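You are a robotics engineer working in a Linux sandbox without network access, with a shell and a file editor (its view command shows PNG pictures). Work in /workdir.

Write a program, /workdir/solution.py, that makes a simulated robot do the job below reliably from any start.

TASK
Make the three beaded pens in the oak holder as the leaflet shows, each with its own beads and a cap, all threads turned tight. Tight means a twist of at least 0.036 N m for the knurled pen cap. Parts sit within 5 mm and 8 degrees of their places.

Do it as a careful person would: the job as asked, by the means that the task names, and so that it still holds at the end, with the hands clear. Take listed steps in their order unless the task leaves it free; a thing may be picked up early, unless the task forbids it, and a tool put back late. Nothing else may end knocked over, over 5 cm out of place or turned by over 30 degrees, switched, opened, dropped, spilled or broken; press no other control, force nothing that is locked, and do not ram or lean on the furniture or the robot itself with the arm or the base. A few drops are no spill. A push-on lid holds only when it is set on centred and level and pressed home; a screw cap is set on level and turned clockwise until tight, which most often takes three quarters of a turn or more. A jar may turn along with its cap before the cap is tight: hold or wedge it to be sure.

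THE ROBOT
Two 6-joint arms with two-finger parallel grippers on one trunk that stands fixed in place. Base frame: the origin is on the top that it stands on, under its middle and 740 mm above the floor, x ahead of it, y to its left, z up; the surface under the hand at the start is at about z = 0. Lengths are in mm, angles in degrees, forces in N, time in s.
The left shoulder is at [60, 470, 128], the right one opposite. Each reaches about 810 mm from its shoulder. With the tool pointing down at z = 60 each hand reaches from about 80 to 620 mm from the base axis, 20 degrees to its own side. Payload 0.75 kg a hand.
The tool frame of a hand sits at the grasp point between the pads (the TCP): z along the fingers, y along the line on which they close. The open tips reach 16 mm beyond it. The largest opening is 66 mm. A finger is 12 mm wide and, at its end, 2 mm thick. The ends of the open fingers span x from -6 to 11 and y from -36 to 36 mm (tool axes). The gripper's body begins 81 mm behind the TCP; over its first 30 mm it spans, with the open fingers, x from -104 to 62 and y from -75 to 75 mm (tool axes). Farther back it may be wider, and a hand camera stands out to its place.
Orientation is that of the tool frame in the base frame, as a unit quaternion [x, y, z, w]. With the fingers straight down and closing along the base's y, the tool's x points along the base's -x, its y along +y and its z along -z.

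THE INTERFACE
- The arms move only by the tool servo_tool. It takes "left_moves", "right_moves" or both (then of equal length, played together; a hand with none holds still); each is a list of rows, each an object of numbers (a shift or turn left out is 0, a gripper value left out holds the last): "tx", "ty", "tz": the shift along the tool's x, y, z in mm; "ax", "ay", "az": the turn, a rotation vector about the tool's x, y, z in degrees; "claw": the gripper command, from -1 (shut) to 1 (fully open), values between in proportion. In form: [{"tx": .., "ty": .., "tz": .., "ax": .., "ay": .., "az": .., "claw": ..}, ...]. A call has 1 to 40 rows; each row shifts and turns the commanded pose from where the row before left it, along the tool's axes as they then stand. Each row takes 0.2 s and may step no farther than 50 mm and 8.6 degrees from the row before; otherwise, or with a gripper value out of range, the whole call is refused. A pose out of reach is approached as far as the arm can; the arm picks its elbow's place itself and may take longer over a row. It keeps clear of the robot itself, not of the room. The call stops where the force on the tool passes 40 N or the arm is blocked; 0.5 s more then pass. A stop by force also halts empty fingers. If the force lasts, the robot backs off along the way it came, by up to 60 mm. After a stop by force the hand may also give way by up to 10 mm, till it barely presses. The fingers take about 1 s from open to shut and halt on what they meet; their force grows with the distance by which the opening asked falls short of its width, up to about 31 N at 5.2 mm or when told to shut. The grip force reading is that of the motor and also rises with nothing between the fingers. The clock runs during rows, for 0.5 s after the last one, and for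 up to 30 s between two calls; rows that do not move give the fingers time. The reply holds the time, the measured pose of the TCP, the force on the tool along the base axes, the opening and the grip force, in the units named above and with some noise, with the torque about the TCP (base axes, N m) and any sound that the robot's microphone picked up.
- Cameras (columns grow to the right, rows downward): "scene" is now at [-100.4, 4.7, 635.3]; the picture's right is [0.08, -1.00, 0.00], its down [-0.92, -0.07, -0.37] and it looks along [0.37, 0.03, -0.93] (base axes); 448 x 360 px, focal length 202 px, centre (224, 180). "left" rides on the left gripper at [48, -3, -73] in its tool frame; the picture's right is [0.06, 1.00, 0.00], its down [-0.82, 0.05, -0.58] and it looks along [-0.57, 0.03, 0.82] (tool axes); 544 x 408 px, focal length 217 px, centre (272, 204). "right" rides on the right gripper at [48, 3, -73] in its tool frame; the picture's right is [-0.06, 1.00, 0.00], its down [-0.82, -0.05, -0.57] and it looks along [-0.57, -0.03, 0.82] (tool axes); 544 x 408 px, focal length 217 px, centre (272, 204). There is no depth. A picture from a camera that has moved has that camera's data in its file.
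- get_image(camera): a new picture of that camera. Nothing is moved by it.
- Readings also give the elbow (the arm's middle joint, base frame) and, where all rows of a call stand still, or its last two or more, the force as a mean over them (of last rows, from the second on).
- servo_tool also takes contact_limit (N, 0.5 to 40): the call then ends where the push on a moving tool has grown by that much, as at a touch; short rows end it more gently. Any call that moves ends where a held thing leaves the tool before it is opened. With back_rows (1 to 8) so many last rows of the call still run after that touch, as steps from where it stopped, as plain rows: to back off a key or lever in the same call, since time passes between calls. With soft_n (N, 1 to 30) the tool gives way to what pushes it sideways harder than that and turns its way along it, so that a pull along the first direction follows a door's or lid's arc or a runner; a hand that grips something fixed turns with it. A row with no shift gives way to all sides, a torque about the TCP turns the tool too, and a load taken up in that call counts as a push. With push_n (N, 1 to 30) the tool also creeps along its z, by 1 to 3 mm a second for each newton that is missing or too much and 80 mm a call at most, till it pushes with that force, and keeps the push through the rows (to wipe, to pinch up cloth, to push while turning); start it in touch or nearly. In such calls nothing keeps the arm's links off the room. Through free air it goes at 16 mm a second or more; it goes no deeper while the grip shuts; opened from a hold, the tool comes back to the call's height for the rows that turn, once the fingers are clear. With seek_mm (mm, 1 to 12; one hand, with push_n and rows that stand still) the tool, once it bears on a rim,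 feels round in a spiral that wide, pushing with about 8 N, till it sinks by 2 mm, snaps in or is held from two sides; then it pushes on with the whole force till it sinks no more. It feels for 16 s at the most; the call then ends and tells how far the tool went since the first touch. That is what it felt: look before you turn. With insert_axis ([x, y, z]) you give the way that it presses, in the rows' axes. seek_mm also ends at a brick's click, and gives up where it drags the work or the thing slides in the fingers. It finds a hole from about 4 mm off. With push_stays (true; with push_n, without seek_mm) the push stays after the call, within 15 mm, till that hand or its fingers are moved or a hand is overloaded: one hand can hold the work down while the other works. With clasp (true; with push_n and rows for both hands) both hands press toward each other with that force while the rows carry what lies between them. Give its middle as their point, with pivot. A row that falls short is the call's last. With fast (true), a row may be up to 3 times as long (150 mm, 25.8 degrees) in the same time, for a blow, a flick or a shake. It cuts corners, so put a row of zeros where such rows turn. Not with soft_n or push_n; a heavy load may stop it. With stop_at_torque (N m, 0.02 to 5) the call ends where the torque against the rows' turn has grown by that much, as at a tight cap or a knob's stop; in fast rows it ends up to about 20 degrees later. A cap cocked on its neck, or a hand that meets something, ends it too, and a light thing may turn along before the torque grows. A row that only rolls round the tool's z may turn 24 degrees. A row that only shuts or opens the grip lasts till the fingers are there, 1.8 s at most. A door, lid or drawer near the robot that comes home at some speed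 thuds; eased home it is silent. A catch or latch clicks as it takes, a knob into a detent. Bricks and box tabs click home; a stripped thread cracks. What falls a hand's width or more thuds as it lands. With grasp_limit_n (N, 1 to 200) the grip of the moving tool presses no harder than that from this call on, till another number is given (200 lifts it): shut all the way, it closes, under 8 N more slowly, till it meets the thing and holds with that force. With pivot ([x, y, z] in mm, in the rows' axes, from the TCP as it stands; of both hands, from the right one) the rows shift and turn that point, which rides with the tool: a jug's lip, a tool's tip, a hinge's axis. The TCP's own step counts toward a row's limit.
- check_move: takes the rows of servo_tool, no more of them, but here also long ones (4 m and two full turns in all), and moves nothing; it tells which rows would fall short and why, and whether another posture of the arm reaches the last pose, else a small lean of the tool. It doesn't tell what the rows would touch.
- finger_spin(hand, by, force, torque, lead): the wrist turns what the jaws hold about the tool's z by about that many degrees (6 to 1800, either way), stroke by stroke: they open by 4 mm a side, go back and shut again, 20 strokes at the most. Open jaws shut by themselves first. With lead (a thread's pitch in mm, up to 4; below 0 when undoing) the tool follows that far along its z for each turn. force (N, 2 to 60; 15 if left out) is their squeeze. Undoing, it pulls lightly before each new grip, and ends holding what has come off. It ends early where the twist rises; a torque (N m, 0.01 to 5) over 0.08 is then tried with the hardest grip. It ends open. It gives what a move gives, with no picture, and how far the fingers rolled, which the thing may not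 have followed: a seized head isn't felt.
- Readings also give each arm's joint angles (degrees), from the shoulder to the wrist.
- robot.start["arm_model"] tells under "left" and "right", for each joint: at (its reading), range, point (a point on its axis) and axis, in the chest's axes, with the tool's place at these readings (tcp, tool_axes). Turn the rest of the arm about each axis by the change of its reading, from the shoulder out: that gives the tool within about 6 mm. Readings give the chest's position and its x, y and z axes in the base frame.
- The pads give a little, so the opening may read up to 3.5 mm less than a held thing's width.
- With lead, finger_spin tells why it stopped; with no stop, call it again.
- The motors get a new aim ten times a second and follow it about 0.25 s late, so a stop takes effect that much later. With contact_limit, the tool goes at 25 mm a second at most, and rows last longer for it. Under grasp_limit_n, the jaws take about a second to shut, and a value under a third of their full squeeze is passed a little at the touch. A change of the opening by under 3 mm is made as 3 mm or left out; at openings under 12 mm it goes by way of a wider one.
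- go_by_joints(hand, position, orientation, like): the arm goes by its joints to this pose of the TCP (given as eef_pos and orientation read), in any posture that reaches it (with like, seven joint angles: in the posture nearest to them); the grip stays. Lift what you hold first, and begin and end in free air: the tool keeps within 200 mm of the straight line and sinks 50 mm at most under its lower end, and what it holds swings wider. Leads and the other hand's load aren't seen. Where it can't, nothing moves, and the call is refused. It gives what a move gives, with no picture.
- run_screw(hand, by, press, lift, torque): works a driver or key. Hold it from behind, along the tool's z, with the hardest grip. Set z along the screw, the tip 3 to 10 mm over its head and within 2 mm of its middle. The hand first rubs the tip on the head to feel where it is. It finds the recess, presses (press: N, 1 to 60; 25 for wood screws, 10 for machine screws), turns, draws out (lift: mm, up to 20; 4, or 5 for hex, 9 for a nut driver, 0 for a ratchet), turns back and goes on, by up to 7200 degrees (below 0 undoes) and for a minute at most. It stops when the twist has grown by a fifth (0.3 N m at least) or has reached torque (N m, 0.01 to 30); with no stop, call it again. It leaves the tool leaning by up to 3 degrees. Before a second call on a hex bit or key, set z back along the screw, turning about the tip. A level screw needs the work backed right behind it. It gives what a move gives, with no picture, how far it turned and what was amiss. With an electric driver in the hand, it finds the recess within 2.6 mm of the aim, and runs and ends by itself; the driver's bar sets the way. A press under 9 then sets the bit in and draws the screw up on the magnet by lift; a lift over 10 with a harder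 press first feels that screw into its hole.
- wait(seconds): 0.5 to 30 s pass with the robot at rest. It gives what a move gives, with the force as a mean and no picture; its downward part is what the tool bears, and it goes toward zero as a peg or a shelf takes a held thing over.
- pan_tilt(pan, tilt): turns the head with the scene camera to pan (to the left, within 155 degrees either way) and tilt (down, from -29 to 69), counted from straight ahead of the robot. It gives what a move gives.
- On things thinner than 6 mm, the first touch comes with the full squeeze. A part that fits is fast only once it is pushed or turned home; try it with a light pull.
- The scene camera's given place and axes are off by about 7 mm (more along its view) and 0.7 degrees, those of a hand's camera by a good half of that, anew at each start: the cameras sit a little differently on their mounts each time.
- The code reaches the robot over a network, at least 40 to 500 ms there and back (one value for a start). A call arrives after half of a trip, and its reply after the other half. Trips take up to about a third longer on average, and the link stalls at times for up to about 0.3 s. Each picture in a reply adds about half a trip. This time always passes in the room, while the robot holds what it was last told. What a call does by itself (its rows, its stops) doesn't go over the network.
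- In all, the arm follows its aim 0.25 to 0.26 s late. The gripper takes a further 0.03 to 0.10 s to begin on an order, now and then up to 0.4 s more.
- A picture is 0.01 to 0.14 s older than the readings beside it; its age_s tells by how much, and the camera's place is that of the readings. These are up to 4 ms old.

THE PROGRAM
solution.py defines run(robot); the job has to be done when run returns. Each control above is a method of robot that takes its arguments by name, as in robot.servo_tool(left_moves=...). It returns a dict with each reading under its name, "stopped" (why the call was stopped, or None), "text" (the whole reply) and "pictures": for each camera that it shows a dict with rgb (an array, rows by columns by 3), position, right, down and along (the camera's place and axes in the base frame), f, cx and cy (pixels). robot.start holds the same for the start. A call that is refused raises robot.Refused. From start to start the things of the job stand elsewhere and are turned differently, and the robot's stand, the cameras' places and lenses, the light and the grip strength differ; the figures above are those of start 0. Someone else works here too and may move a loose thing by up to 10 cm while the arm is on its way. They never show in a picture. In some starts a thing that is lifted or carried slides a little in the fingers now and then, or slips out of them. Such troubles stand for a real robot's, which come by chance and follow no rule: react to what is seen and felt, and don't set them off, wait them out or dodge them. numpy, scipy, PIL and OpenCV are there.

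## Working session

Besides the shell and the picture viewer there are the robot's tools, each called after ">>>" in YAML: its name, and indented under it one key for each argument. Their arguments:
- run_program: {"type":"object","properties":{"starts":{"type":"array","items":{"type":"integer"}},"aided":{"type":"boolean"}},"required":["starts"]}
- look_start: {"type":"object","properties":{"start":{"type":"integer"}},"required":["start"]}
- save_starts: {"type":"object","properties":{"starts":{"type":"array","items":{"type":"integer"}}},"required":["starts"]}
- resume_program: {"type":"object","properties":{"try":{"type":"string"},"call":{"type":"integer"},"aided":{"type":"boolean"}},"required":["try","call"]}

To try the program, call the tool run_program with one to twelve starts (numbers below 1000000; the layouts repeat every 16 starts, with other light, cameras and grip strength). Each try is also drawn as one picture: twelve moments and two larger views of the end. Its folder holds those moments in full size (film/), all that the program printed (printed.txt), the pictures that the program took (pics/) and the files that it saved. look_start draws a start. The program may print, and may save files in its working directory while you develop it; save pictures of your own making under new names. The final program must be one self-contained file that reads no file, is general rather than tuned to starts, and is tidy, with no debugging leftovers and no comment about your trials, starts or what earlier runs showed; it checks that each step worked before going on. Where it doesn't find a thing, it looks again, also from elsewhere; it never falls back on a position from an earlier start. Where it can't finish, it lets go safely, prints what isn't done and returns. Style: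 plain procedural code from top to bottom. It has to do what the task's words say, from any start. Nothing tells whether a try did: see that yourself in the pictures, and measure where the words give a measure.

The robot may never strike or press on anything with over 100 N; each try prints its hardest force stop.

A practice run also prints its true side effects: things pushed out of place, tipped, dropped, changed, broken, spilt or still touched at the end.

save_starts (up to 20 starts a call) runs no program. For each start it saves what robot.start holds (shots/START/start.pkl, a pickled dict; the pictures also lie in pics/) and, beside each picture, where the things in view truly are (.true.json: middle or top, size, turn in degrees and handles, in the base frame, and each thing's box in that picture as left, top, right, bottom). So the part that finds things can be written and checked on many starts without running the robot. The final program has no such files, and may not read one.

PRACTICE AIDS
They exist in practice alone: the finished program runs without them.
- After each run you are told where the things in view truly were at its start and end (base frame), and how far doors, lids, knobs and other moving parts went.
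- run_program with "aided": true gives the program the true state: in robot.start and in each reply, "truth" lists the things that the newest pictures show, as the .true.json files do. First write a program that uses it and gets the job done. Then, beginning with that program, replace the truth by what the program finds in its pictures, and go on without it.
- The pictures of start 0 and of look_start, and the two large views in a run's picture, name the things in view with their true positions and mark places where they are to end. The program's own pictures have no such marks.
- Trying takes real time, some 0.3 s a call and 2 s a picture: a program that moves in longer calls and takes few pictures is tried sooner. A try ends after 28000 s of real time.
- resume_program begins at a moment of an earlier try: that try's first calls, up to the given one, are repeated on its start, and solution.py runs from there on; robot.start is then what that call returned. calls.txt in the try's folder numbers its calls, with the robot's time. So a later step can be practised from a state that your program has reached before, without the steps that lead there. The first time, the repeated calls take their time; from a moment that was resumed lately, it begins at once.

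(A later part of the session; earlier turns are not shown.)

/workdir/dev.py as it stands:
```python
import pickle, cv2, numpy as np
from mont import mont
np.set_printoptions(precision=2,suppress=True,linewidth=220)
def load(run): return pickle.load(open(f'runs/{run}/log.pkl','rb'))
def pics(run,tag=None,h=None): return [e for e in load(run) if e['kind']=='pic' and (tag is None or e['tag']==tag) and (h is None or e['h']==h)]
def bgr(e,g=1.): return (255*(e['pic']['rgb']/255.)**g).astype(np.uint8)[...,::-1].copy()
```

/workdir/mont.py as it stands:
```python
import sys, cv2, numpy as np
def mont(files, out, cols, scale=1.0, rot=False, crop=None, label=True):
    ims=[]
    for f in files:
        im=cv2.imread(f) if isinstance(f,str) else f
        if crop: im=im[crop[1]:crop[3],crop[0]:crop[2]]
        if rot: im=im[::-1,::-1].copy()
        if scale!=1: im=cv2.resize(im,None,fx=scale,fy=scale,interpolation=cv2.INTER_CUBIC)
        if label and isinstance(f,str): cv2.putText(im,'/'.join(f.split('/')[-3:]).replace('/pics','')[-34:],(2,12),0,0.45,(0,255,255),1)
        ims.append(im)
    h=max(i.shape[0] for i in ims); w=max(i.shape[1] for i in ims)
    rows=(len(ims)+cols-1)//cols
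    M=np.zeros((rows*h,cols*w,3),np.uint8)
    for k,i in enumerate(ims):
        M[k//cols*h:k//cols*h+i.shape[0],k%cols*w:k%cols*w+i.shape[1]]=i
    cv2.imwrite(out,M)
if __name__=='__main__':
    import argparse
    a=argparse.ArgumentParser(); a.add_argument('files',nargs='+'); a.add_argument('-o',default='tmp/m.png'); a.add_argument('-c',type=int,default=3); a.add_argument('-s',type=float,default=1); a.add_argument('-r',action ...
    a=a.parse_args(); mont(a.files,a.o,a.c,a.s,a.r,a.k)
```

View /workdir/tmp/m.png

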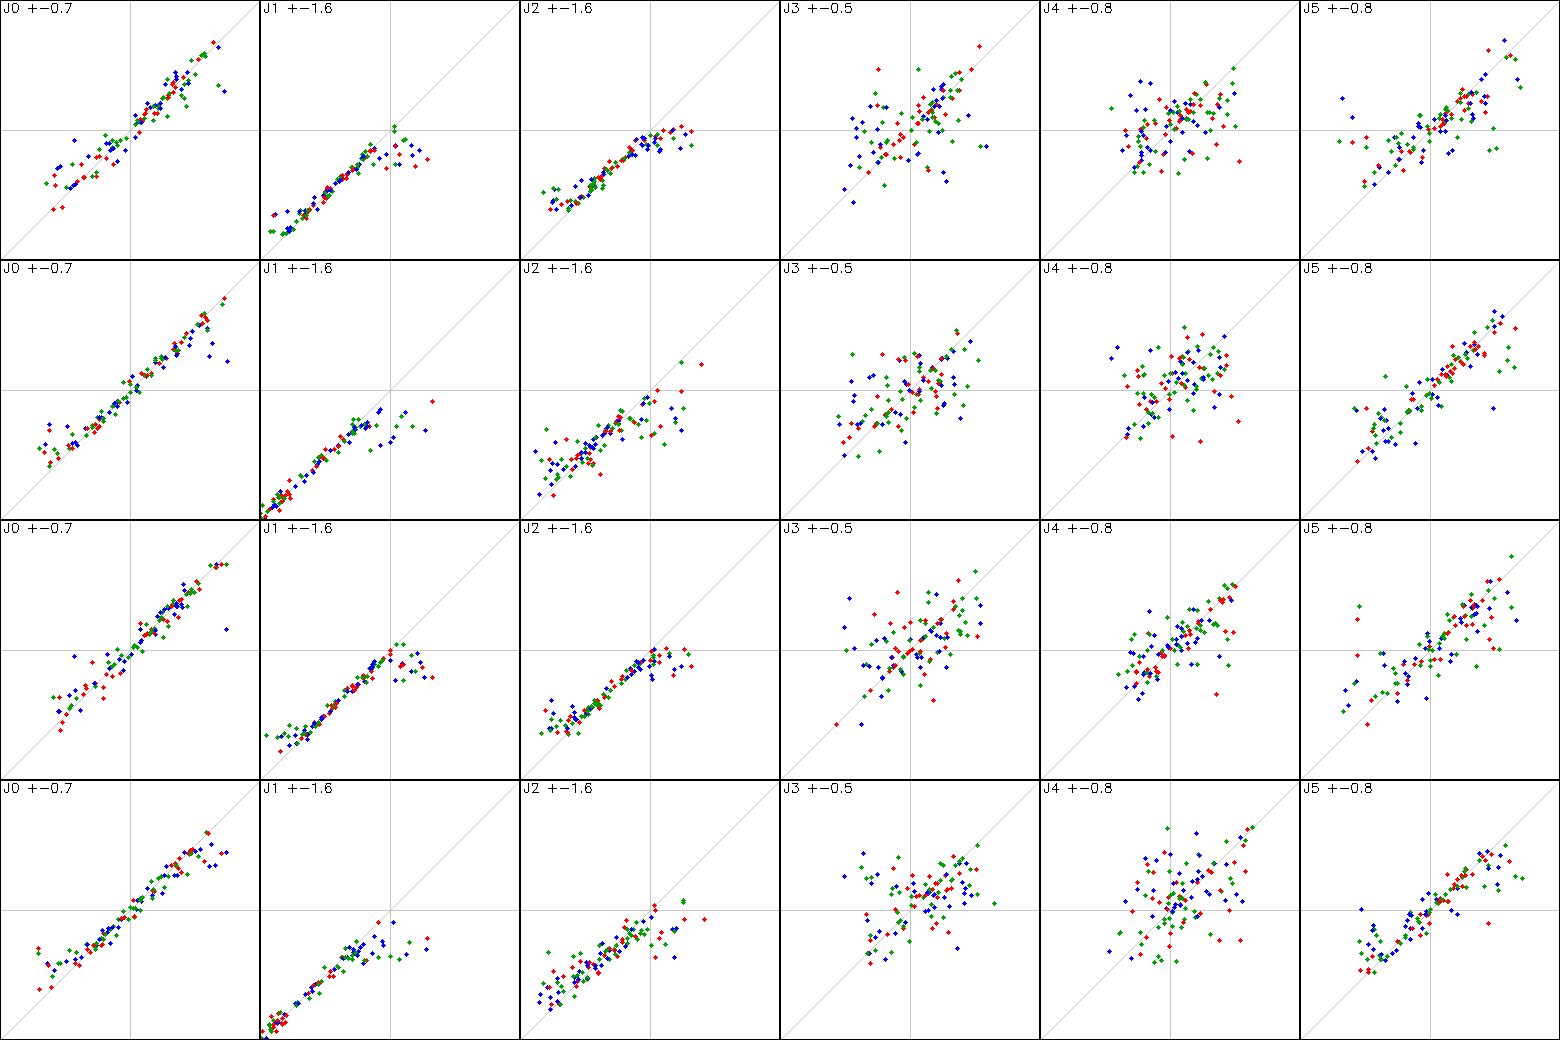

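```bash
mkdir -p /workdir/src && cd /workdir
cat > src/a_arm.py <<'E'
import cv2
import numpy as np
from scipy import ndimage
from scipy.optimize import least_squares
from scipy.spatial.transform import Rotation

# ---------------------------------------------------------------- the arms

HANDS = ('left', 'right')
SIDE = {'left': 1, 'right': -1}
SHOULDER = {h: np.array([60., 470 * SIDE[h], 128]) for h in HANDS}
LOWEST = np.array([-150., -95, 8, -168, -98, -168])
HIGHEST = np.array([150., 75, 165, 168, 120, 168])
UP = np.array([0., 0, 1])
DOWN = np.diag([-1., 1, -1])
STATE = {}


class Trouble(Exception):
    """A step did not work."""


def turn(vector):
    return Rotation.from_rotvec(vector, degrees=True).as_matrix()


def turn_of(matrix):
    return Rotation.from_matrix(matrix).as_rotvec(degrees=True)


def rot_y(angle):
    c, s = np.cos(np.radians(angle)), np.sin(np.radians(angle))
    return np.array([[c, 0, s], [0, 1, 0], [-s, 0, c]])


def rot_z(angle):
    c, s = np.cos(np.radians(angle)), np.sin(np.radians(angle))
    return np.array([[c, -s, 0], [s, c, 0], [0, 0, 1]])


def norm(v):
    return np.linalg.norm(v, axis=-1)


def unit(v):
    return v / np.maximum(norm(v), 1e-9)[..., None]


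def heading(v):
    return np.degrees(np.arctan2(v[1], v[0]))


def wrap(angle):
    return (angle + 180) % 360 - 180


def grip_axes(yaw, lean=0.):
    """Fingers down, closing across the heading yaw, their tips leaning towards it."""
    return rot_z(yaw) @ rot_y(-lean) @ DOWN


def outward(hand, place):
    return heading(place[:2] - SHOULDER[hand][:2])


def forward(hand, q):
    """Pose of the tool at the joint angles q."""
    s = -SIDE[hand]
    axes = rot_z(s * q[0]) @ rot_y(q[1])
    place = SHOULDER[hand] + axes @ [60, 0, 300]
    axes = axes @ rot_y(q[2])
    place = place + axes[:, 2] * 300
    axes = axes @ rot_z(s * q[3]) @ rot_y(q[4]) @ rot_z(s * q[5])
    return place + axes[:, 2] * 200, axes


def inverse(hand, place, axes, like=None):
    """Joint angles for a pose of the tool; beyond reach, those of the stretched arm."""
    s = -SIDE[hand]
    wrist = place - axes[:, 2] * 200 - SHOULDER[hand]
    span, upper, bend = norm(wrist), np.hypot(60, 300), heading([300, 60])
    elbow = np.degrees(np.arccos(np.clip((span ** 2 - upper ** 2 - 300 ** 2) / (600 * upper), -1, 1)))
    lift = np.degrees(np.arccos(np.clip((span ** 2 + upper ** 2 - 300 ** 2) / (2 * upper * span), -1, 1)))
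    q1, q2 = heading([wrist[2], norm(wrist[:2])]) - lift - bend, elbow + bend
    m = (rot_z(heading(wrist)) @ rot_y(q1 + q2)).T @ axes
    q3, q4, q5 = heading(m[:, 2]), np.degrees(np.arccos(np.clip(m[2, 2], -1, 1))), heading([-m[2, 0], m[2, 1]])
    if abs(wrap(s * q3 - (0 if like is None else like[3]))) > 90:
        q3, q4, q5 = wrap(q3 + 180), -q4, wrap(q5 + 180)
    return np.array([s * heading(wrist), q1, q2, s * q3, q4, s * q5])


def joints_for(hand, place, axes):
    """The joint readings at which the tool truly has this pose."""
    arm = STATE[hand]
    return inverse(hand, place - arm['shift'], axes) - arm['zero']


def reaches(hand, place, axes):
    q = joints_for(hand, place, axes)
    return bool((q > LOWEST).all() and (q < HIGHEST).all() and q[2] > 24)


def true_pose(hand, q):
    place, axes = forward(hand, q + STATE[hand]['zero'])
    return place + STATE[hand]['shift'], axes


def read_pose(hand):
    reply = STATE['reply']
    return np.array(reply[hand + '_eef_pos'], float), Rotation.from_quat(reply[hand + '_orientation']).as_matrix()


def read_joints(hand):
    return inverse(hand, *read_pose(hand), like=np.delete(STATE['reply'][hand + '_joint angles'], 2))


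def pose(hand):
    return true_pose(hand, read_joints(hand))


def opening(hand):
    return STATE['reply'][hand + '_opening']


def claw(width):
    return float(np.clip(width / 33 - 1, -1, 1))


def follow(hand, path, width=None, **options):
    """Send the arm's aim along a list of joint angles, a row each. Returns why it was stopped, if it was."""
    arm, rows = STATE[hand], []
    place, axes = forward(hand, arm['aim'])
    for q in path:
        next_place, next_axes = forward(hand, q)
        step = np.r_[axes.T @ (next_place - place), turn_of(axes.T @ next_axes)]
        rows.append(dict(zip(('tx', 'ty', 'tz', 'ax', 'ay', 'az'), map(float, step))))
        if width is not None:
            rows[-1]['claw'] = claw(width)
        place, axes = next_place, next_axes
    for first in range(0, len(rows), 40):
        STATE['reply'] = STATE['robot'].servo_tool(**{hand + '_moves': rows[first:first + 40]}, **options)
        log_move(hand, path[-1])  #DEV
        if STATE['reply']['stopped']:
            arm['aim'] = read_joints(hand)
            return STATE['reply']['stopped']
    arm['aim'] = path[-1]


def straight(hand, start, end, step):
    """Joint angles along the straight way of the tool between two sets of joint angles."""
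    (p0, r0), (p1, r1) = forward(hand, start), forward(hand, end)
    swing = turn_of(r0.T @ r1)
    count = int(max(norm(p1 - p0) / step, norm(swing) / 7)) + 1
    return [inverse(hand, p0 + (p1 - p0) * t, r0 @ turn(swing * t), start) for t in np.arange(1, count + 1) / count]


def by_joints(hand, start, end):
    """Joint angles along the way on which all joints turn evenly, with a soft start and end."""
    for count in range(2, 200):
        t = np.arange(count + 1) / count
        path = [start + (end - start) * s for s in t - np.sin(2 * np.pi * t) / (5 * np.pi)]
        poses = [forward(hand, q) for q in path]
        if all(norm(b[0] - a[0]) < 40 and np.trace(a[1].T @ b[1]) > 2.98 for a, b in zip(poses, poses[1:])):
            return path[1:]


def begin(robot):
    STATE.update(robot=robot, reply=robot.start)
    for hand in HANDS:
        STATE[hand] = dict(zero=np.zeros(6), shift=np.zeros(3), lead=np.array([0, -.5, -.5, 0, 0, 0]))
        STATE[hand]['aim'] = read_joints(hand)
E
cat > src/dev_log.py <<'E'
import pickle
np.set_printoptions(precision=2, suppress=True, linewidth=220)
LOG = []
def out(*a):
    print('%6.1f' % STATE['reply']['time_s'], *a, file=open('out.txt', 'a'))
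def log_move(hand, q):
    r = STATE['reply']
    LOG.append(dict(kind='move', h=hand, aim=q, r={k: v for k, v in r.items() if k not in ('pictures', 'truth')}))
    extra = [l for l in r['text'].split('\n') if not l.startswith(('time_s', 'left_', 'right_', 'chest', 'head'))]
    if extra: out('   text:', ' | '.join(extra)[:400])
def log_pic(camera, reply, tag=''):
    LOG.append(dict(kind='pic', h=camera, pic=reply['pictures'][camera], truth=reply.get('truth'), tag=tag, r={k: v for k, v in STATE['reply'].items() if k not in ('pictures', 'truth')}))
    if reply.get('truth') is not None: STATE['truth'] = reply['truth']
def pic(camera, tag=''):
    r = STATE['robot'].get_image(camera=camera); log_pic(camera, r, tag); return r
def truth(name):
    return [t for t in STATE.get('truth', []) if name in t['name']]
def tshow(name):
    return [(t['name'], t['centre'], t['yaw'], t['tilt']) for t in truth(name)]
def show(hand, tag=''):
    r = STATE['reply']; p, R = pose(hand)
    out(tag, hand, p, 'z', R[:, 2], 'F', r[hand + '_ft_force'], 'T', r[hand + '_torque'], 'op', r[hand + '_opening'], r[hand + '_grip_force'])
def save():
    pickle.dump(LOG, open('log.pkl', 'wb'))
E
cat > exp_head.py <<'E'
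def go(hand, place, axes, width=None, line=False, step=15, **kw):
    arm = STATE[hand]
    q = joints_for(hand, np.array(place, float), axes) + arm['lead']
    return follow(hand, straight(hand, arm['aim'], q, step) if line else by_joints(hand, arm['aim'], q), width, **kw)
def grip(hand, width, n=5, **kw):
    follow(hand, [STATE[hand]['aim']] * n, width, **kw)
def approach(hand, place, axes, tries=4, tol=.5):
    arm = STATE[hand]; place = np.array(place, float)
    q = joints_for(hand, place, axes)
    pre = joints_for(hand, place + 14 * UP, axes) + [1., 0, 0, 0, 0, 0]
    es = []
    for k in range(tries):
        a, b = pre + arm['lead'], q + arm['lead']
        follow(hand, straight(hand, arm['aim'], a, 20) + [a] + straight(hand, a, b, 6))
        e = pose(hand)[0] - place; es.append(e)
        if norm(e[:2]) < tol and abs(e[2]) < 1: break
        arm['lead'] = arm['lead'] + (q - read_joints(hand) if k == 0 else q - joints_for(hand, place + e, axes))
    out('approach', *es, arm['lead'])
E
cat > exp.py <<'E'
def run(robot):
    begin(robot)
    STATE['left']['zero'] = np.array([0.49,-0.01,0.09,-1.35,-0.39,1.22]); STATE['right']['zero'] = np.array([-0.49,-0.21,0.63,1.12,-0.49,-0.52])
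    go('right', [200, -250, 200], grip_axes(60, 35))
    h = 'left'
    C = np.array([284., -17, 45]); ex = rot_z(-175)[:, 0]
    for name, pen, k in (('pink', [363, 225], -1), ('teal', [370, 345], 0), ('purple', [367, 285], 1)):
        R = grip_axes(0, 15)
        p = np.array([*pen, 82.])
        go(h, p + 110 * UP, R, 30)
        approach(h, p, R); pic(h, 'pen')
        grip(h, 0); show(h, 'gripped')
        go(h, p + 60 * UP, R, line=True, step=8); show(h, 'lifted'); pic(h, 'lifted'); out(tshow(name + ' pen'))
        go(h, p + 160 * UP, R, line=True)
        hole = C + ex * 60 * k
        R = grip_axes(outward(h, hole), 15)
        go(h, hole + (69 + 112) * UP, R)
        go(h, hole + (69 + 20) * UP, R, line=True)
        approach(h, hole + (69 + 5) * UP, R); pic(h, 'over'); out(tshow(name + ' pen'), hole); pic('right', 'side')
        for d in range(0, 50, 5):
            go(h, hole + (69 - d) * UP, R, line=True, step=2.6); show(h, 'in %d' % d)
            if pose(h)[0][2] - (hole[2] + 69 - d) > 6: break
        pic(h, 'in'); out(tshow(name + ' pen'))
        follow(h, [read_joints(h) + [0, -.6, -.8, 0, 0, 0]])
        grip(h, 30); p = pose(h)[0]
        go(h, p + 100 * UP, R, line=True); pic(h, 'after'); out(tshow(name + ' pen'))
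    save()
E
cat src/a_arm.py src/dev_log.py exp_head.py exp.py > solution.py
```

```text
(no output)
```

>>> run_program:
  starts: [0]
  aided: true

```text
start 0: the program ran to its end; ended at 158 s after 91 calls; force stops 0; side effects: none; picture: runs/009_start0/film.png
truly, at the start (base frame, mm): oak pen holder middle [284.0, -17.0, 23.0], turned -175.0 degrees; pink pen blank middle [363.0, 225.0, 82.0], turned -94.0 degrees; purple round bead middle [323.0, -270.0, 16.0], turned 143.0 degrees; white cube bead middle [396.0, -215.0, 16.0], turned -116.0 degrees; orange faceted bead middle [182.0, -293.0, 16.0], turned 152.0 degrees; teal pen blank middle [370.0, 345.0, 82.0], turned -94.0 degrees; yellow cube bead middle [422.0, -310.0, 16.0], turned -155.0 degrees; black round bead middle [377.0, -176.0, 16.0], turned -142.0 degrees; purple pen blank middle [367.0, 285.0, 82.0], turned -94.0 degrees; pink round bead middle [258.0, -182.0, 16.0], turned 67.0 degrees; blue cube bead middle [264.0, -127.0, 16.0], turned 49.0 degrees; brown round bead middle [305.0, -196.0, 16.0], turned -90.0 degrees; bead board middle [305.0, -224.0, 7.0], turned -90.0 degrees; brown round bead middle [375.0, -252.0, 16.0], turned -90.0 degrees; brown round bead middle [235.0, -251.0, 16.0], turned -90.0 degrees; pen blank board middle [307.0, 289.0, 23.0], turned -94.0 degrees
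truly, at the end (base frame, mm): oak pen holder middle [285.0, -17.0, 23.0], turned -174.0 degrees; pink pen blank middle [344.0, -12.0, 74.0], turned -161.0 degrees; purple round bead middle [323.0, -270.0, 16.0], turned 143.0 degrees; white cube bead middle [396.0, -215.0, 16.0], turned -116.0 degrees; orange faceted bead middle [182.0, -293.0, 16.0], turned 152.0 degrees; teal pen blank middle [285.0, -18.0, 74.0], turned -160.0 degrees; yellow cube bead middle [422.0, -310.0, 16.0], turned -155.0 degrees; red faceted bead middle [194.0, -210.0, 16.0], turned -154.0 degrees; black round bead middle [377.0, -176.0, 16.0], turned -142.0 degrees; purple pen blank middle [225.0, -24.0, 74.0], turned -169.0 degrees; green faceted bead middle [182.0, -150.0, 16.0], turned 147.0 degrees; pink round bead middle [258.0, -182.0, 16.0], turned 67.0 degrees; blue cube bead middle [264.0, -127.0, 16.0], turned 49.0 degrees; knurled pen cap middle [81.0, 212.0, 8.0], turned -67.0 degrees; brown round bead middle [305.0, -196.0, 16.0], turned -90.0 degrees; bead board middle [305.0, -224.0, 7.0], turned -90.0 degrees
```

```bash
cd /workdir && cut -c1-230 runs/009_start0/out.txt; cat > v.py <<'E'
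import sys
from dev import *
import argparse
a=argparse.ArgumentParser(); a.add_argument('run'); a.add_argument('-t',nargs='*'); a.add_argument('-H'); a.add_argument('-c',type=int,default=3); a.add_argument('-s',type=float,default=1); a.add_argument('-k',type=int,nargs=4); a.add_argument('-i',type=int,nargs='*'); a.add_argument('-g',type=float,default=1.); a.add_argument('-n',type=int,nargs=2)
a=a.parse_args()
P=[(i,e) for i,e in enumerate(pics(a.run)) if (not a.t or any(e['tag'].startswith(t) for t in a.t)) and (not a.H or e['h']==a.H) and (not a.i or i in a.i)]
if a.n: P=P[a.n[0]:a.n[1]]
ims=[]
for i,e in P:
    im=bgr(e,a.g)
    if e['h']!='scene': im=im[::-1,::-1].copy()
    if a.k: im=im[a.k[1]:a.k[3],a.k[0]:a.k[2]]
    im=cv2.resize(im,None,fx=a.s,fy=a.s,interpolation=cv2.INTER_CUBIC)
    cv2.putText(im,f"{i} {e['h'][0]} {e['tag']}",(2,12),0,.45,(0,255,255)); ims.append(im)
mont(ims,'tmp/m.png',a.c)
E
python3 v.py 009_start0 -i 0 1 2 3 4 5 13 15 17
```

```text
   3.4    text: right joints allow a turn about the tool's z of: [180.0, -170.0]
   5.1    text: left joints allow a turn about the tool's z of: [220.0, -130.0]
   8.0    text: left joints allow a turn about the tool's z of: [220.0, -120.0]
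   9.9    text: left joints allow a turn about the tool's z of: [220.0, -120.0]
  11.9    text: left joints allow a turn about the tool's z of: [220.0, -120.0]
  13.8    text: left joints allow a turn about the tool's z of: [220.0, -120.0]
  13.8 approach [ 1.46 -5.58 11.13] [-0.56 -0.21 -0.06] [ 0.62  0.1  -0.37] [-0.18  0.02  0.32] [-0.21  0.62  0.11 -0.54  0.23  0.4 ]
  16.9    text: left joints allow a turn about the tool's z of: [220.0, -120.0]
  16.9 gripped left [363.03 225.71  81.53] z [ 0.26  0.   -0.97] F [0.2, -0.4, 4.8] T [0.11, 0.17, -0.02] op 9.4 30.8
  19.5    text: left joints allow a turn about the tool's z of: [220.0, -120.0]
  19.5 lifted left [360.82 229.17 130.04] z [ 0.24  0.03 -0.97] F [-0.7, -1.7, -4.9] T [-0.05, -0.11, 0.07] op 9.7 31.2
  19.5 [('pink pen blank', [361.0, 229.0, 132.0], -93.0, 1)]
  22.5    text: left joints allow a turn about the tool's z of: [220.0, -130.0]
  25.7    text: left joints allow a turn about the tool's z of: [170.0, -170.0]
  28.1    text: left joints allow a turn about the tool's z of: [170.0, -170.0]
  30.0    text: left joints allow a turn about the tool's z of: [170.0, -170.0]
  32.1    text: left joints allow a turn about the tool's z of: [170.0, -170.0]
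  34.1    text: left joints allow a turn about the tool's z of: [170.0, -170.0]
  34.1 approach [  0.07   1.75 -11.62] [ 0.78  1.07 -0.56] [ 0.17 -0.44  0.45] [-0.21 -0.39 -0.27  0.11  0.17  0.15]
  34.1 [('pink pen blank', [344.0, -12.0, 118.0], -156.0, 0)] [343.77 -11.77  45.  ]
  36.8    text: left joints allow a turn about the tool's z of: [170.0, -170.0]
  36.8 in 0 left [343.91 -11.81 115.95] z [ 0.13 -0.22 -0.97] F [5.0, -8.6, 1.2] T [0.09, 0.14, -0.07] op 9.7 30.8
  38.2    text: left joints allow a turn about the tool's z of: [170.0, -170.0]
  38.2 in 5 left [344.38 -12.03 113.17] z [ 0.14 -0.22 -0.96] F [3.9, -6.8, 1.9] T [0.09, 0.09, -0.09] op 9.7 31.1
  39.5    text: left joints allow a turn about the tool's z of: [170.0, -170.0]
  39.5 in 10 left [344.16 -11.64 108.77] z [ 0.14 -0.22 -0.96] F [2.8, -4.9, 2.3] T [0.05, 0.05, -0.06] op 9.7 30.9
  40.9    text: left joints allow a turn about the tool's z of: [170.0, -170.0]
  40.9 in 15 left [344.53 -12.34 107.07] z [ 0.14 -0.23 -0.96] F [2.1, -3.1, 2.7] T [0.09, 0.09, -0.05] op 9.7 30.6
  40.9 [('pink pen blank', [345.0, -13.0, 107.0], -156.0, 1)]
  42.9    text: left joints allow a turn about the tool's z of: [170.0, -170.0]
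  45.0    text: left joints allow a turn about the tool's z of: [170.0, -170.0]
  47.3    text: left joints allow a turn about the tool's z of: [170.0, -170.0]
  47.3 [('pink pen blank', [344.0, -12.0, 74.0], -161.0, 0)]
  51.8    text: left joints allow a turn about the tool's z of: [200.0, -150.0]
  54.5    text: left joints allow a turn about the tool's z of: [200.0, -140.0]
  56.7    text: left joints allow a turn about the tool's z of: [200.0, -140.0]
  58.7    text: left joints allow a turn about the tool's z of: [200.0, -140.0]
  60.6    text: left joints allow a turn about the tool's z of: [200.0, -140.0]
  60.6 approach [ 1.38 -2.8   7.27] [0.25 0.68 0.31] [-0.16 -0.62  0.7 ] [-0.45  0.08 -0.5 ] [ 0.    0.81  0.04 -1.15  0.18  1.01]
  63.8    text: left joints allow a turn about the tool's z of: [200.0, -140.0]
  63.8 gripped left [370.34 346.57  80.8 ] z [ 0.26  0.   -0.97] F [0.9, -0.7, 4.4] T [0.07, 0.11, 0.06] op 9.7 31.4
  66.4    text: left joints allow a turn about the tool's z of: [200.0, -140.0]
  66.4 lifted left [367.04 348.82 131.18] z [ 0.23  0.02 -0.97] F [0.7, -1.2, -5.5] T [-0.03, -0.1, 0.05] op 9.7 30.8
  66.4 [('teal pen blank', [366.0, 348.0, 132.0], -94.0, 1)]
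  69.4    text: left joints allow a turn about the tool's z of: [200.0, -150.0]
  73.1    text: left joints allow a turn about the tool's z of: [170.0, -170.0]
  75.5    text: left joints allow a turn about the tool's z of: [170.0, -170.0]
  77.4    text: left joints allow a turn about the tool's z of: [170.0, -170.0]
  79.5    text: left joints allow a turn about the tool's z of: [170.0, -170.0]
  81.4    text: left joints allow a turn about the tool's z of: [170.0, -170.0]
  83.4    text: left joints allow a turn about the tool's z of: [170.0, -170.0]
  83.4 approach [ 1.    1.99 -2.25] [-0.61 -0.75  0.75] [0.91 0.86 0.04] [-0.2   0.06  0.04] [-0.28  0.81 -0.2   0.35  0.08 -0.06]
  83.4 [('teal pen blank', [284.0, -17.0, 120.0], -160.0, 1)] [284. -17.  45.]
  86.2    text: left joints allow a turn about the tool's z of: [170.0, -170.0]
  86.2 in 0 left [284.36 -17.26 114.15] z [ 0.11 -0.23 -0.97] F [0.2, -0.6, 3.3] T [0.08, 0.07, -0.05] op 9.7 31.1
  87.5    text: left joints allow a turn about the tool's z of: [170.0, -170.0]
  87.5 in 5 left [284.84 -17.47 109.87] z [ 0.11 -0.23 -0.97] F [0.8, -0.9, 3.7] T [0.11, 0.08, -0.01] op 9.7 31.0
  88.9    text: left joints allow a turn about the tool's z of: [170.0, -170.0]
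  88.9 in 10 left [284.3  -16.47 103.36] z [ 0.11 -0.23 -0.97] F [-0.1, -1.9, 2.9] T [0.05, 0.09, -0.06] op 9.7 31.4
  90.2    text: left joints allow a turn about the tool's z of: [170.0, -170.0]
  90.2 in 15 left [284.4  -16.48 100.46] z [ 0.11 -0.23 -0.97] F [-0.3, 0.4, 4.8] T [0.22, 0.12, -0.03] op 9.7 31.1
  91.7    text: left joints allow a turn about the tool's z of: [170.0, -170.0]
  91.7 in 20 left [284.36 -16.29  94.46] z [ 0.11 -0.23 -0.97] F [-1.3, 0.0, 3.8] T [0.25, 0.05, -0.02] op 9.7 31.0
  93.1    text: left joints allow a turn about the tool's z of: [170.0, -170.0]
  93.1 in 25 left [284.52 -16.4   89.16] z [ 0.11 -0.23 -0.97] F [-0.7, 0.3, 4.1] T [0.17, 0.09, -0.02] op 9.7 30.9
  94.4    text: left joints allow a turn about the tool's z of: [170.0, -170.0]
  94.4 in 30 left [284.59 -16.4   84.86] z [ 0.11 -0.23 -0.97] F [-0.3, 1.4, 4.2] T [0.21, 0.07, -0.01] op 9.7 31.5
  95.8    text: left joints allow a turn about the tool's z of: [170.0, -170.0]
  95.8 in 35 left [284.46 -16.31  79.56] z [ 0.11 -0.23 -0.97] F [-0.6, -1.1, 3.9] T [0.17, 0.09, 0.0] op 9.7 31.2
  97.1    text: left joints allow a turn about the tool's z of: [170.0, -170.0]
  97.1 in 40 left [284.73 -16.31  74.76] z [ 0.1  -0.23 -0.97] F [-1.9, 0.7, 4.1] T [0.26, 0.12, -0.01] op 9.7 30.9
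  98.5    text: left joints allow a turn about the tool's z of: [170.0, -170.0]
  98.5 in 45 left [284.8  -16.93  72.07] z [ 0.11 -0.23 -0.97] F [0.1, -1.4, 7.7] T [0.35, 0.13, 0.05] op 9.7 31.2
  98.5 [('teal pen blank', [285.0, -17.0, 74.0], -160.0, 0)]
 100.5    text: left joints allow a turn about the tool's z of: [170.0, -170.0]
 102.8    text: left joints allow a turn about the tool's z of: [170.0, -170.0]
 105.0    text: left joints allow a turn about the tool's z of: [170.0, -170.0]
 105.0 [('teal pen blank', [285.0, -17.0, 74.0], -160.0, 0)]
 109.0    text: left joints allow a turn about the tool's z of: [210.0, -130.0]
 111.8    text: left joints allow a turn about the tool's z of: [210.0, -130.0]
 113.7    text: left joints allow a turn about the tool's z of: [210.0, -130.0]
 113.7 approach [ 0.52 -1.57  2.38] [-0.09 -0.25 -0.48] [-0.01  0.85  0.37 -0.78 -0.42  0.74]
 116.8    text: left joints allow a turn about the tool's z of: [210.0, -130.0]
 116.8 gripped left [367.85 287.94  80.54] z [ 0.26  0.01 -0.97] F [0.0, 1.6, 2.5] T [-0.02, 0.07, -0.08] op 9.7 30.5
 119.4    text: left joints allow a turn about the tool's z of: [210.0, -130.0]
 119.4 lifted left [365.29 289.19 130.34] z [ 0.24  0.02 -0.97] F [0.5, -1.4, -5.1] T [-0.05, -0.12, 0.09] op 9.7 31.0
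 119.4 [('purple pen blank', [362.0, 289.0, 132.0], -95.0, 1)]
 122.4    text: left joints allow a turn about the tool's z of: [210.0, -140.0]
 125.9    text: left joints allow a turn about the tool's z of: [170.0, -170.0]
 128.3    text: left joints allow a turn about the tool's z of: [170.0, -170.0]
 130.2    text: left joints allow a turn about the tool's z of: [170.0, -170.0]
 132.2    text: left joints allow a turn about the tool's z of: [170.0, -170.0]
 134.1    text: left joints allow a turn about the tool's z of: [170.0, -170.0]
 136.1    text: left joints allow a turn about the tool's z of: [170.0, -170.0]
 136.1 approach [ 1.01  0.55 -2.55] [ 0.62  0.22 -1.57] [ 0.62 -0.49  0.35] [-0.28 -0.38 -0.47] [-0.23  0.47  0.25  0.58 -0.12  0.03]
 136.1 [('purple pen blank', [223.0, -20.0, 121.0], -167.0, 1)] [224.23 -22.23  45.  ]
 138.9    text: left joints allow a turn about the tool's z of: [170.0, -170.0]
 138.9 in 0 left [224.22 -21.91 114.54] z [ 0.08 -0.24 -0.97] F [-0.3, -1.6, 2.7] T [0.11, 0.02, 0.07] op 9.7 31.8
 140.2    text: left joints allow a turn about the tool's z of: [170.0, -170.0]
 140.2 in 5 left [224.58 -22.31 110.44] z [ 0.08 -0.25 -0.97] F [0.2, 0.0, 3.6] T [0.15, -0.02, 0.04] op 9.7 30.8
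 141.6    text: left joints allow a turn about the tool's z of: [170.0, -170.0]
 141.6 in 10 left [224.56 -21.71 106.23] z [ 0.08 -0.25 -0.97] F [-0.6, -0.5, 3.7] T [0.12, -0.02, 0.02] op 9.7 31.5
 142.9    text: left joints allow a turn about the tool's z of: [170.0, -170.0]
 142.9 in 15 left [225.   -22.63 101.75] z [ 0.08 -0.25 -0.96] F [-1.1, -0.6, 3.6] T [0.09, -0.05, 0.06] op 9.7 31.1
 144.2    text: left joints allow a turn about the tool's z of: [170.0, -170.0]
 144.2 in 20 left [225.67 -23.73  97.44] z [ 0.08 -0.25 -0.96] F [-0.2, -1.8, 3.4] T [0.04, -0.01, 0.06] op 9.7 31.0
 145.6    text: left joints allow a turn about the tool's z of: [170.0, -170.0]
 145.6 in 25 left [225.63 -23.73  92.15] z [ 0.08 -0.25 -0.96] F [0.0, -1.7, 2.8] T [0.06, -0.01, 0.07] op 9.7 31.5
 147.0    text: left joints allow a turn about the tool's z of: [170.0, -170.0]
 147.0 in 30 left [225.7  -23.64  87.35] z [ 0.08 -0.25 -0.96] F [-0.4, -1.5, 4.0] T [0.03, -0.02, 0.04] op 9.7 30.4
 148.3    text: left joints allow a turn about the tool's z of: [170.0, -170.0]
 148.3 in 35 left [225.85 -23.56  82.67] z [ 0.08 -0.26 -0.96] F [0.4, -1.6, 3.2] T [0.01, 0.09, -0.07] op 9.7 31.0
 149.7    text: left joints allow a turn about the tool's z of: [170.0, -170.0]
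 149.7 in 40 left [225.9  -23.67  78.18] z [ 0.09 -0.26 -0.96] F [-0.6, -2.7, 5.1] T [0.0, 0.11, -0.05] op 9.7 31.1
 151.1    text: left joints allow a turn about the tool's z of: [170.0, -170.0]
 151.1 in 45 left [225.76 -23.88  73.39] z [ 0.09 -0.26 -0.96] F [0.4, -1.9, 3.4] T [0.02, 0.11, -0.05] op 9.7 31.1
 151.1 [('purple pen blank', [225.0, -21.0, 75.0], -167.0, 1)]
 152.8    text: left joints allow a turn about the tool's z of: [170.0, -170.0]
 154.9    text: left joints allow a turn about the tool's z of: [170.0, -170.0]
 157.1    text: left joints allow a turn about the tool's z of: [170.0, -170.0]
 157.1 [('purple pen blank', [225.0, -24.0, 74.0], -169.0, 1)]
```

View /workdir/tmp/m.png

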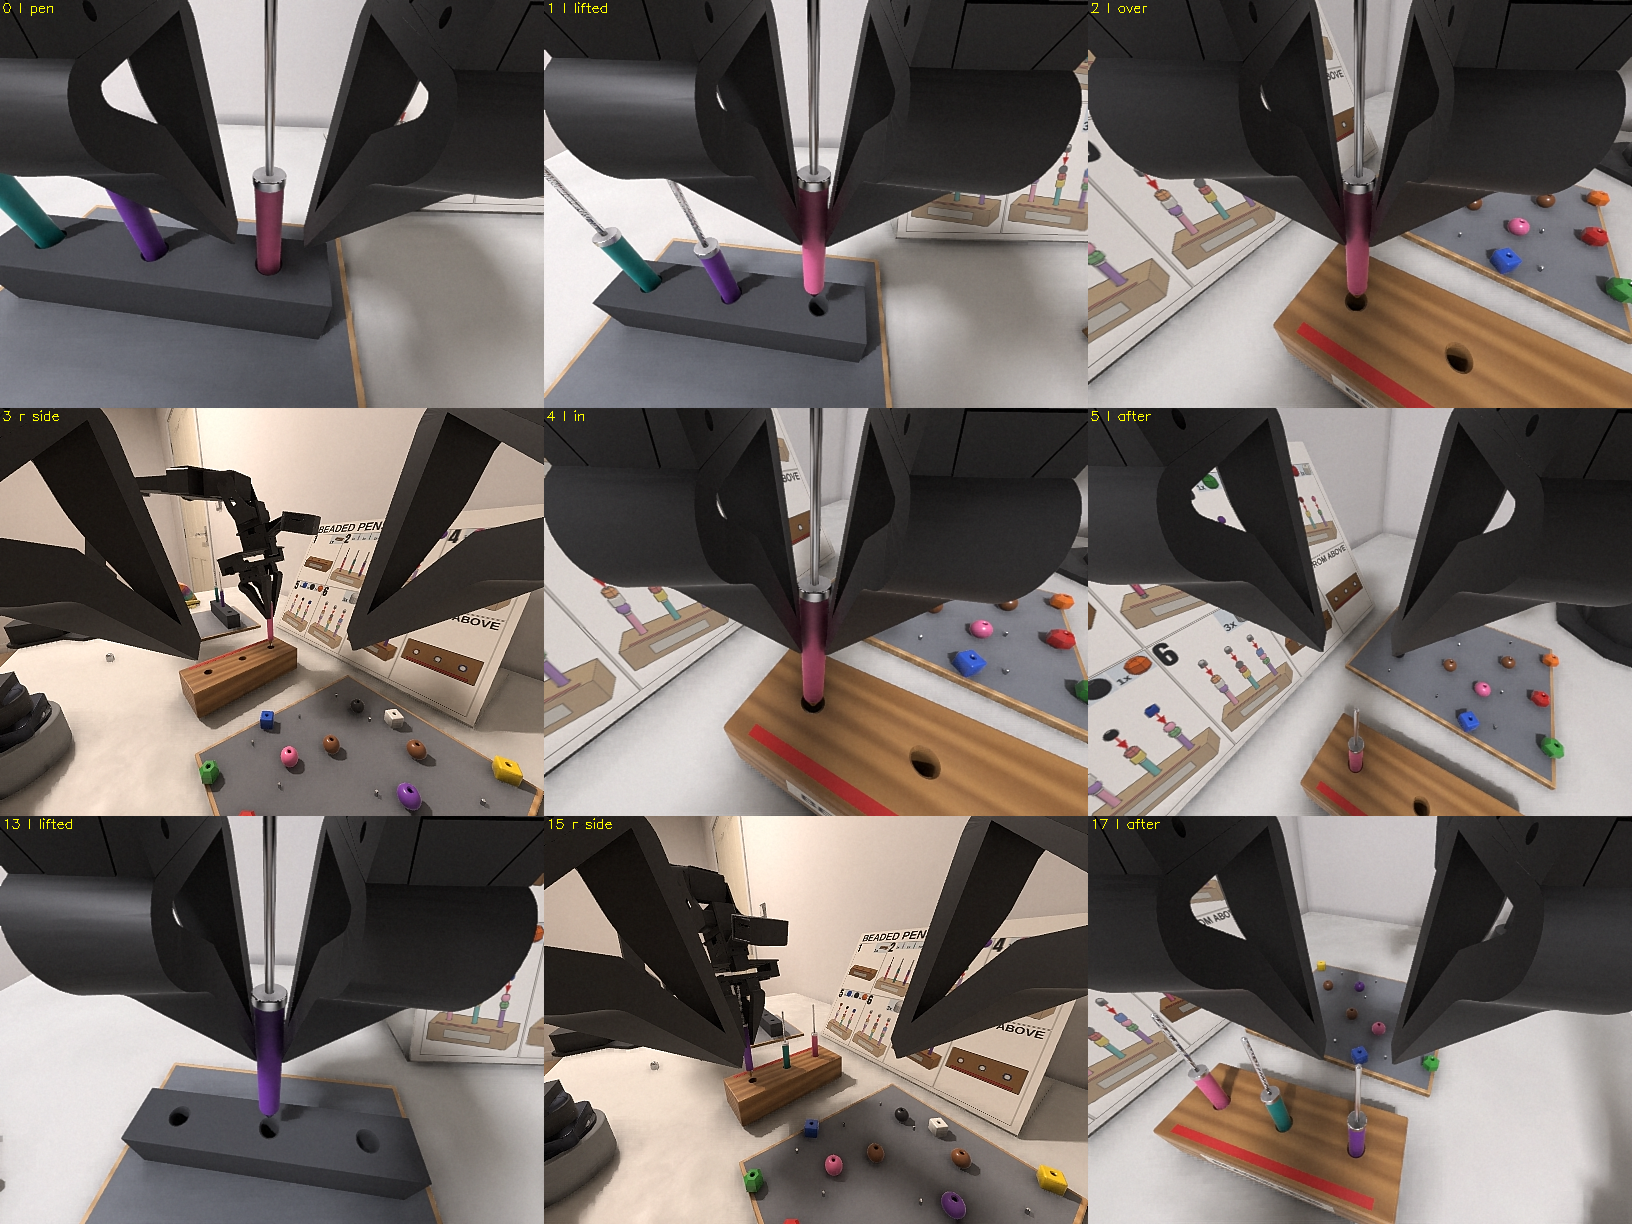

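```bash
cd /workdir && tail -4 runs/009_start0/calls.txt | cut -c1-200; sed -i "s/if not l.startswith(('time_s', 'left_', 'right_', 'chest', 'head'))/if not l.startswith(('time_s', 'left_', 'right_', 'chest', 'head')) and 'joints allow' not in l/" src/dev_log.py
cat > exp.py <<'E'
def run(robot):
    begin(robot)
    STATE['left']['zero'] = np.array([0.49,-0.01,0.09,-1.35,-0.39,1.22]); STATE['right']['zero'] = np.array([-0.49,-0.21,0.63,1.12,-0.49,-0.52])
    for h in HANDS:
        p, R = read_pose(h)
        STATE['reply'] = robot.go_by_joints(hand=h, position=list(p + [0, 0, 20]), orientation=list(Rotation.from_matrix(R).as_quat()))
        STATE[h]['aim'] = inverse(h, p + [0, 0, 20], R)
    h = 'left'
    # spin the purple pen
    p = np.array([225., -23, 78]); yaw = outward(h, p)
    R = grip_axes(yaw)
    go(h, p + 100 * UP, R, 30); approach(h, p, R); grip(h, 0); show(h, 'pen gripped')
    for a in (30, 60, 90):
        go(h, p, grip_axes(yaw - a), line=True); show(h, 'twist'); pic(h, 'twist'); out(tshow('purple pen'), tshow('holder'))
    grip(h, 30); go(h, p + 100 * UP, grip_axes(yaw - 90), line=True)
    go(h, [200, 200, 200], grip_axes(-60, 35))
    # beads on to the purple pen
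    h = 'right'
    tip = np.array([225., -23, 143])
    for name, b, off, yaw in (('green', [182, -150], 0, 147 - 90), ('pink', [258, -182], 1.5, 60), ('blue', [264, -127], 2.5, 49)):
        b = np.array([*b, 17.]); R = grip_axes(yaw)
        go(h, b + 170 * UP, R, 36); go(h, b + 40 * UP, R, line=True); pic(h, 'hover')
        b[2] = 26
        approach(h, b, R); pic(h, 'around'); grip(h, 0); show(h, 'bead gripped'); pic(h, 'held')
        go(h, b + 170 * UP, R, line=True); pic(h, 'lifted'); out(tshow(name), pose(h)[0])
        R = grip_axes(outward(h, tip))
        t = tip + 18 * UP + [off, 0, 0]
        go(h, t + 35 * UP, R); pic(h, 'above'); out(tshow('purple pen'))
        approach(h, t + 3 * UP, R); pic(h, 'over'); pic('left', 'side'); out(tshow(name), tshow('purple pen'))
        for d in range(0, 30, 4):
            go(h, t - d * UP, R, line=True, step=2.1); show(h, 'in %d' % d)
        pic(h, 'in'); pic('left', 'side'); out(tshow(name), tshow('purple pen'))
        grip(h, 30); go(h, t + 35 * UP, R, line=True); pic(h, 'after'); out(tshow(name), tshow('purple pen'))
    save()
E
cat src/a_arm.py src/dev_log.py exp_head.py exp.py > solution.py
```

```text
88 152.8 s servo_tool
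89 154.9 s servo_tool
90 157.1 s servo_tool
91 157.5 s get_image
```

>>> resume_program:
  try: "009_start0"
  call: 90
  aided: true

```text
start 0: the program ran to its end; ended at 338 s after 115 calls; force stops 0; side effects: none; picture: runs/010_start0/film.png
truly, at the start (base frame, mm): oak pen holder middle [284.0, -17.0, 23.0], turned -175.0 degrees; pink pen blank middle [363.0, 225.0, 82.0], turned -94.0 degrees; purple round bead middle [323.0, -270.0, 16.0], turned 143.0 degrees; white cube bead middle [396.0, -215.0, 16.0], turned -116.0 degrees; orange faceted bead middle [182.0, -293.0, 16.0], turned 152.0 degrees; teal pen blank middle [370.0, 345.0, 82.0], turned -94.0 degrees; yellow cube bead middle [422.0, -310.0, 16.0], turned -155.0 degrees; black round bead middle [377.0, -176.0, 16.0], turned -142.0 degrees; purple pen blank middle [367.0, 285.0, 82.0], turned -94.0 degrees; pink round bead middle [258.0, -182.0, 16.0], turned 67.0 degrees; blue cube bead middle [264.0, -127.0, 16.0], turned 49.0 degrees; brown round bead middle [305.0, -196.0, 16.0], turned -90.0 degrees; bead board middle [305.0, -224.0, 7.0], turned -90.0 degrees; brown round bead middle [375.0, -252.0, 16.0], turned -90.0 degrees; brown round bead middle [235.0, -251.0, 16.0], turned -90.0 degrees; pen blank board middle [307.0, 289.0, 23.0], turned -94.0 degrees
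truly, at the end (base frame, mm): oak pen holder middle [285.0, -18.0, 23.0], turned -175.0 degrees; pink pen blank middle [344.0, -12.0, 74.0], turned -161.0 degrees; white cube bead middle [396.0, -216.0, 16.0], turned -116.0 degrees; orange faceted bead middle [182.0, -294.0, 16.0], turned 152.0 degrees; teal pen blank middle [285.0, -18.0, 74.0], turned -160.0 degrees; yellow cube bead middle [422.0, -311.0, 16.0], turned -155.0 degrees; red faceted bead middle [195.0, -211.0, 16.0], turned -154.0 degrees; black round bead middle [378.0, -177.0, 16.0], turned -142.0 degrees; purple pen blank middle [224.0, -24.0, 74.0], turned 99.0 degrees; green faceted bead middle [218.0, -162.0, 16.0], turned 160.0 degrees; pink round bead middle [278.0, 424.0, 9.0], turned 4.0 degrees; pen blank board middle [302.0, 293.0, 23.0], turned -93.0 degrees; bead board middle [305.0, -225.0, 7.0], turned -90.0 degrees; beaded pen leaflet middle [563.0, -59.0, 133.0], turned -88.0 degrees; yellow tie-dyed t-shirt middle [256.0, 571.0, 34.0], its own corners (two of the hem, then the upper outer ends) [[336.0, 579.0, 2.0], [264.0, 568.0, 1.0], [207.0, 669.0, 1.0], [310.0, 495.0, 1.0]], the middle of its top edge [168.0, 595.0, 8.0], 20% lying open
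```

```bash
cd /workdir && cut -c1-200 runs/010_start0/out.txt | grep -v " in [0-9]" ; python3 v.py 010_start0 -n 3 15 -c 4 -s .75
```

```text
 169.5 approach [-1.43 -1.03  2.17] [ 0.18 -0.52 -0.44] [-0.81  0.27 -2.93] [-0.91 -0.43 -0.13] [-0.34 -0.47 -0.81 -0.07  0.59 -0.12]
 171.9 pen gripped left [224.9  -22.52  77.46] z [-0.    0.01 -1.  ] F [0.5, -5.4, 4.3] T [0.17, 0.11, 0.08] op 9.7 31.2
 173.8 twist left [225.4  -22.52  77.46] z [-0.    0.01 -1.  ] F [3.1, -8.8, 4.6] T [0.19, 0.14, 0.11] op 9.7 31.1
 173.8 [('purple pen blank', [225.0, -24.0, 74.0], 162.0, 1)] [('oak pen holder', [285.0, -17.0, 23.0], -174.0, 0)]
 176.4 twist left [226.19 -22.52  77.26] z [-0.    0.01 -1.  ] F [2.1, -9.3, 5.7] T [0.2, 0.13, 0.11] op 9.7 30.9
 176.4 [('purple pen blank', [226.0, -24.0, 74.0], 132.0, 1)] [('oak pen holder', [285.0, -17.0, 23.0], -174.0, 0)]
 179.1 twist left [226.19 -22.53  77.28] z [ 0.    0.01 -1.  ] F [-1.9, 5.0, -0.6] T [-0.14, 0.08, 0.1] op 9.7 30.5
 179.1 [('purple pen blank', [225.0, -23.0, 74.0], 102.0, 1)] [('oak pen holder', [285.0, -17.0, 23.0], -174.0, 0)]
 202.7 approach [-0.65  3.4   3.75] [-1.2   1.19  2.24] [-1.59  0.27  1.05] [ 1.59 -1.45 -2.44] [-0.33  0.07 -0.22 -0.36 -0.09  0.39]
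 205.7 bead gripped right [ 180.42 -149.93   23.58] z [-0. -0. -1.] F [-2.4, -1.8, 5.2] T [0.19, 0.07, -0.01] op 0.0 24.5
 209.7 [('green faceted bead', [218.0, -162.0, 16.0], 160.0, 0)] [ 184.96 -153.29  184.65]
 212.3 [('purple pen blank', [225.0, -23.0, 74.0], 102.0, 1)]
 221.0 approach [ 0.79 -0.01 -3.31] [ 1.09 -0.12 -5.29] [-0.7   0.42 -1.18] [ 0.6  -0.57  0.42] [-0.32 -0.62 -0.91  0.12  0.64  0.11]
 221.0 [('green faceted bead', [218.0, -162.0, 16.0], 160.0, 0)] [('purple pen blank', [225.0, -24.0, 74.0], 102.0, 1)]
 233.1 [('green faceted bead', [218.0, -162.0, 16.0], 160.0, 0)] [('purple pen blank', [226.0, -22.0, 74.0], 102.0, 2)]
 236.9    text: right hand out of reach, approached as far as the arm can: row 1 (row 1: the arm can't take that pose from this posture; short by 0.0 mm and 3.0 degrees)
 238.8 [('green faceted bead', [218.0, -162.0, 16.0], 160.0, 0)] [('purple pen blank', [224.0, -23.0, 74.0], 97.0, 1)]
 252.8 approach [ 4.06  8.34 -1.05] [-0.44 -1.96 -0.65] [0.68 0.94 0.84] [0.19 1.61 0.04] [ 0.09 -0.28 -1.73 -1.39  4.88  1.36]
 255.6 bead gripped right [ 258.18 -181.47   25.26] z [ 0.   -0.01 -1.  ] F [0.5, 1.7, 2.8] T [-0.09, 0.01, -0.06] op 16.8 30.8
 259.6 [('pink pen blank', [344.0, -12.0, 74.0], -161.0, 0), ('pink round bead', [251.0, -200.0, 178.0], 68.0, 4)] [ 251.34 -198.33  185.6 ]
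 262.4 [('purple pen blank', [224.0, -23.0, 74.0], 97.0, 1)]
 270.8 approach [ -3.84 -13.63   7.97] [ 1.19 -0.49 -0.59] [0.6  0.11 0.12] [-1.    0.02  0.02] [-0.25  2.88 -5.25 -0.03  5.21  0.18]
 270.8 [('pink pen blank', [344.0, -12.0, 74.0], -161.0, 0), ('pink round bead', [225.0, -24.0, 153.0], 78.0, 3)] [('purple pen blank', [224.0, -23.0, 74.0], 97.0, 1)]
 282.8 [('pink pen blank', [344.0, -12.0, 74.0], -161.0, 0), ('pink round bead', [230.0, -19.0, 149.0], 68.0, 94)] [('purple pen blank', [224.0, -23.0, 74.0], 98.0, 1)]
 288.6 [('pink pen blank', [344.0, -12.0, 74.0], -161.0, 0), ('pink round bead', [278.0, 424.0, 9.0], 4.0, 80)] [('purple pen blank', [224.0, -24.0, 74.0], 98.0, 1)]
 302.6 approach [ 7.16 13.36 -2.54] [-0.36  0.17 -2.1 ] [-0.18 -0.61  0.49] [-0.7  -2.   -1.99] [ 0.03  0.17 -2.26 -0.89  4.71  0.8 ]
 305.6 bead gripped right [ 263.51 -128.6    23.81] z [-0.   -0.01 -1.  ] F [-2.3, -2.6, 2.5] T [-0.14, -0.01, 0.05] op 15.2 31.0
 309.6 [('blue cube bead', [262.0, -139.0, 179.0], 49.0, 1)] [ 260.74 -139.52  186.6 ]
 312.0 [('purple pen blank', [224.0, -24.0, 74.0], 98.0, 1)]
 318.6 approach [-2.09 -9.7   6.83] [-0.5   0.11  0.12] [ 0.4  -0.09  0.31] [-0.19  2.4  -4.45 -0.1   4.64 -0.14]
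 318.6 [('blue cube bead', [228.0, -22.0, 156.0], 70.0, 1)] [('purple pen blank', [224.0, -24.0, 74.0], 98.0, 1)]
 330.9 [('blue cube bead', [231.0, -17.0, 128.0], 70.0, 37)] [('purple pen blank', [224.0, -25.0, 74.0], 99.0, 2)]
 337.2 [('blue cube bead', [474.0, 195.0, 8.0], -129.0, 180)] [('purple pen blank', [224.0, -24.0, 74.0], 99.0, 2)]
```

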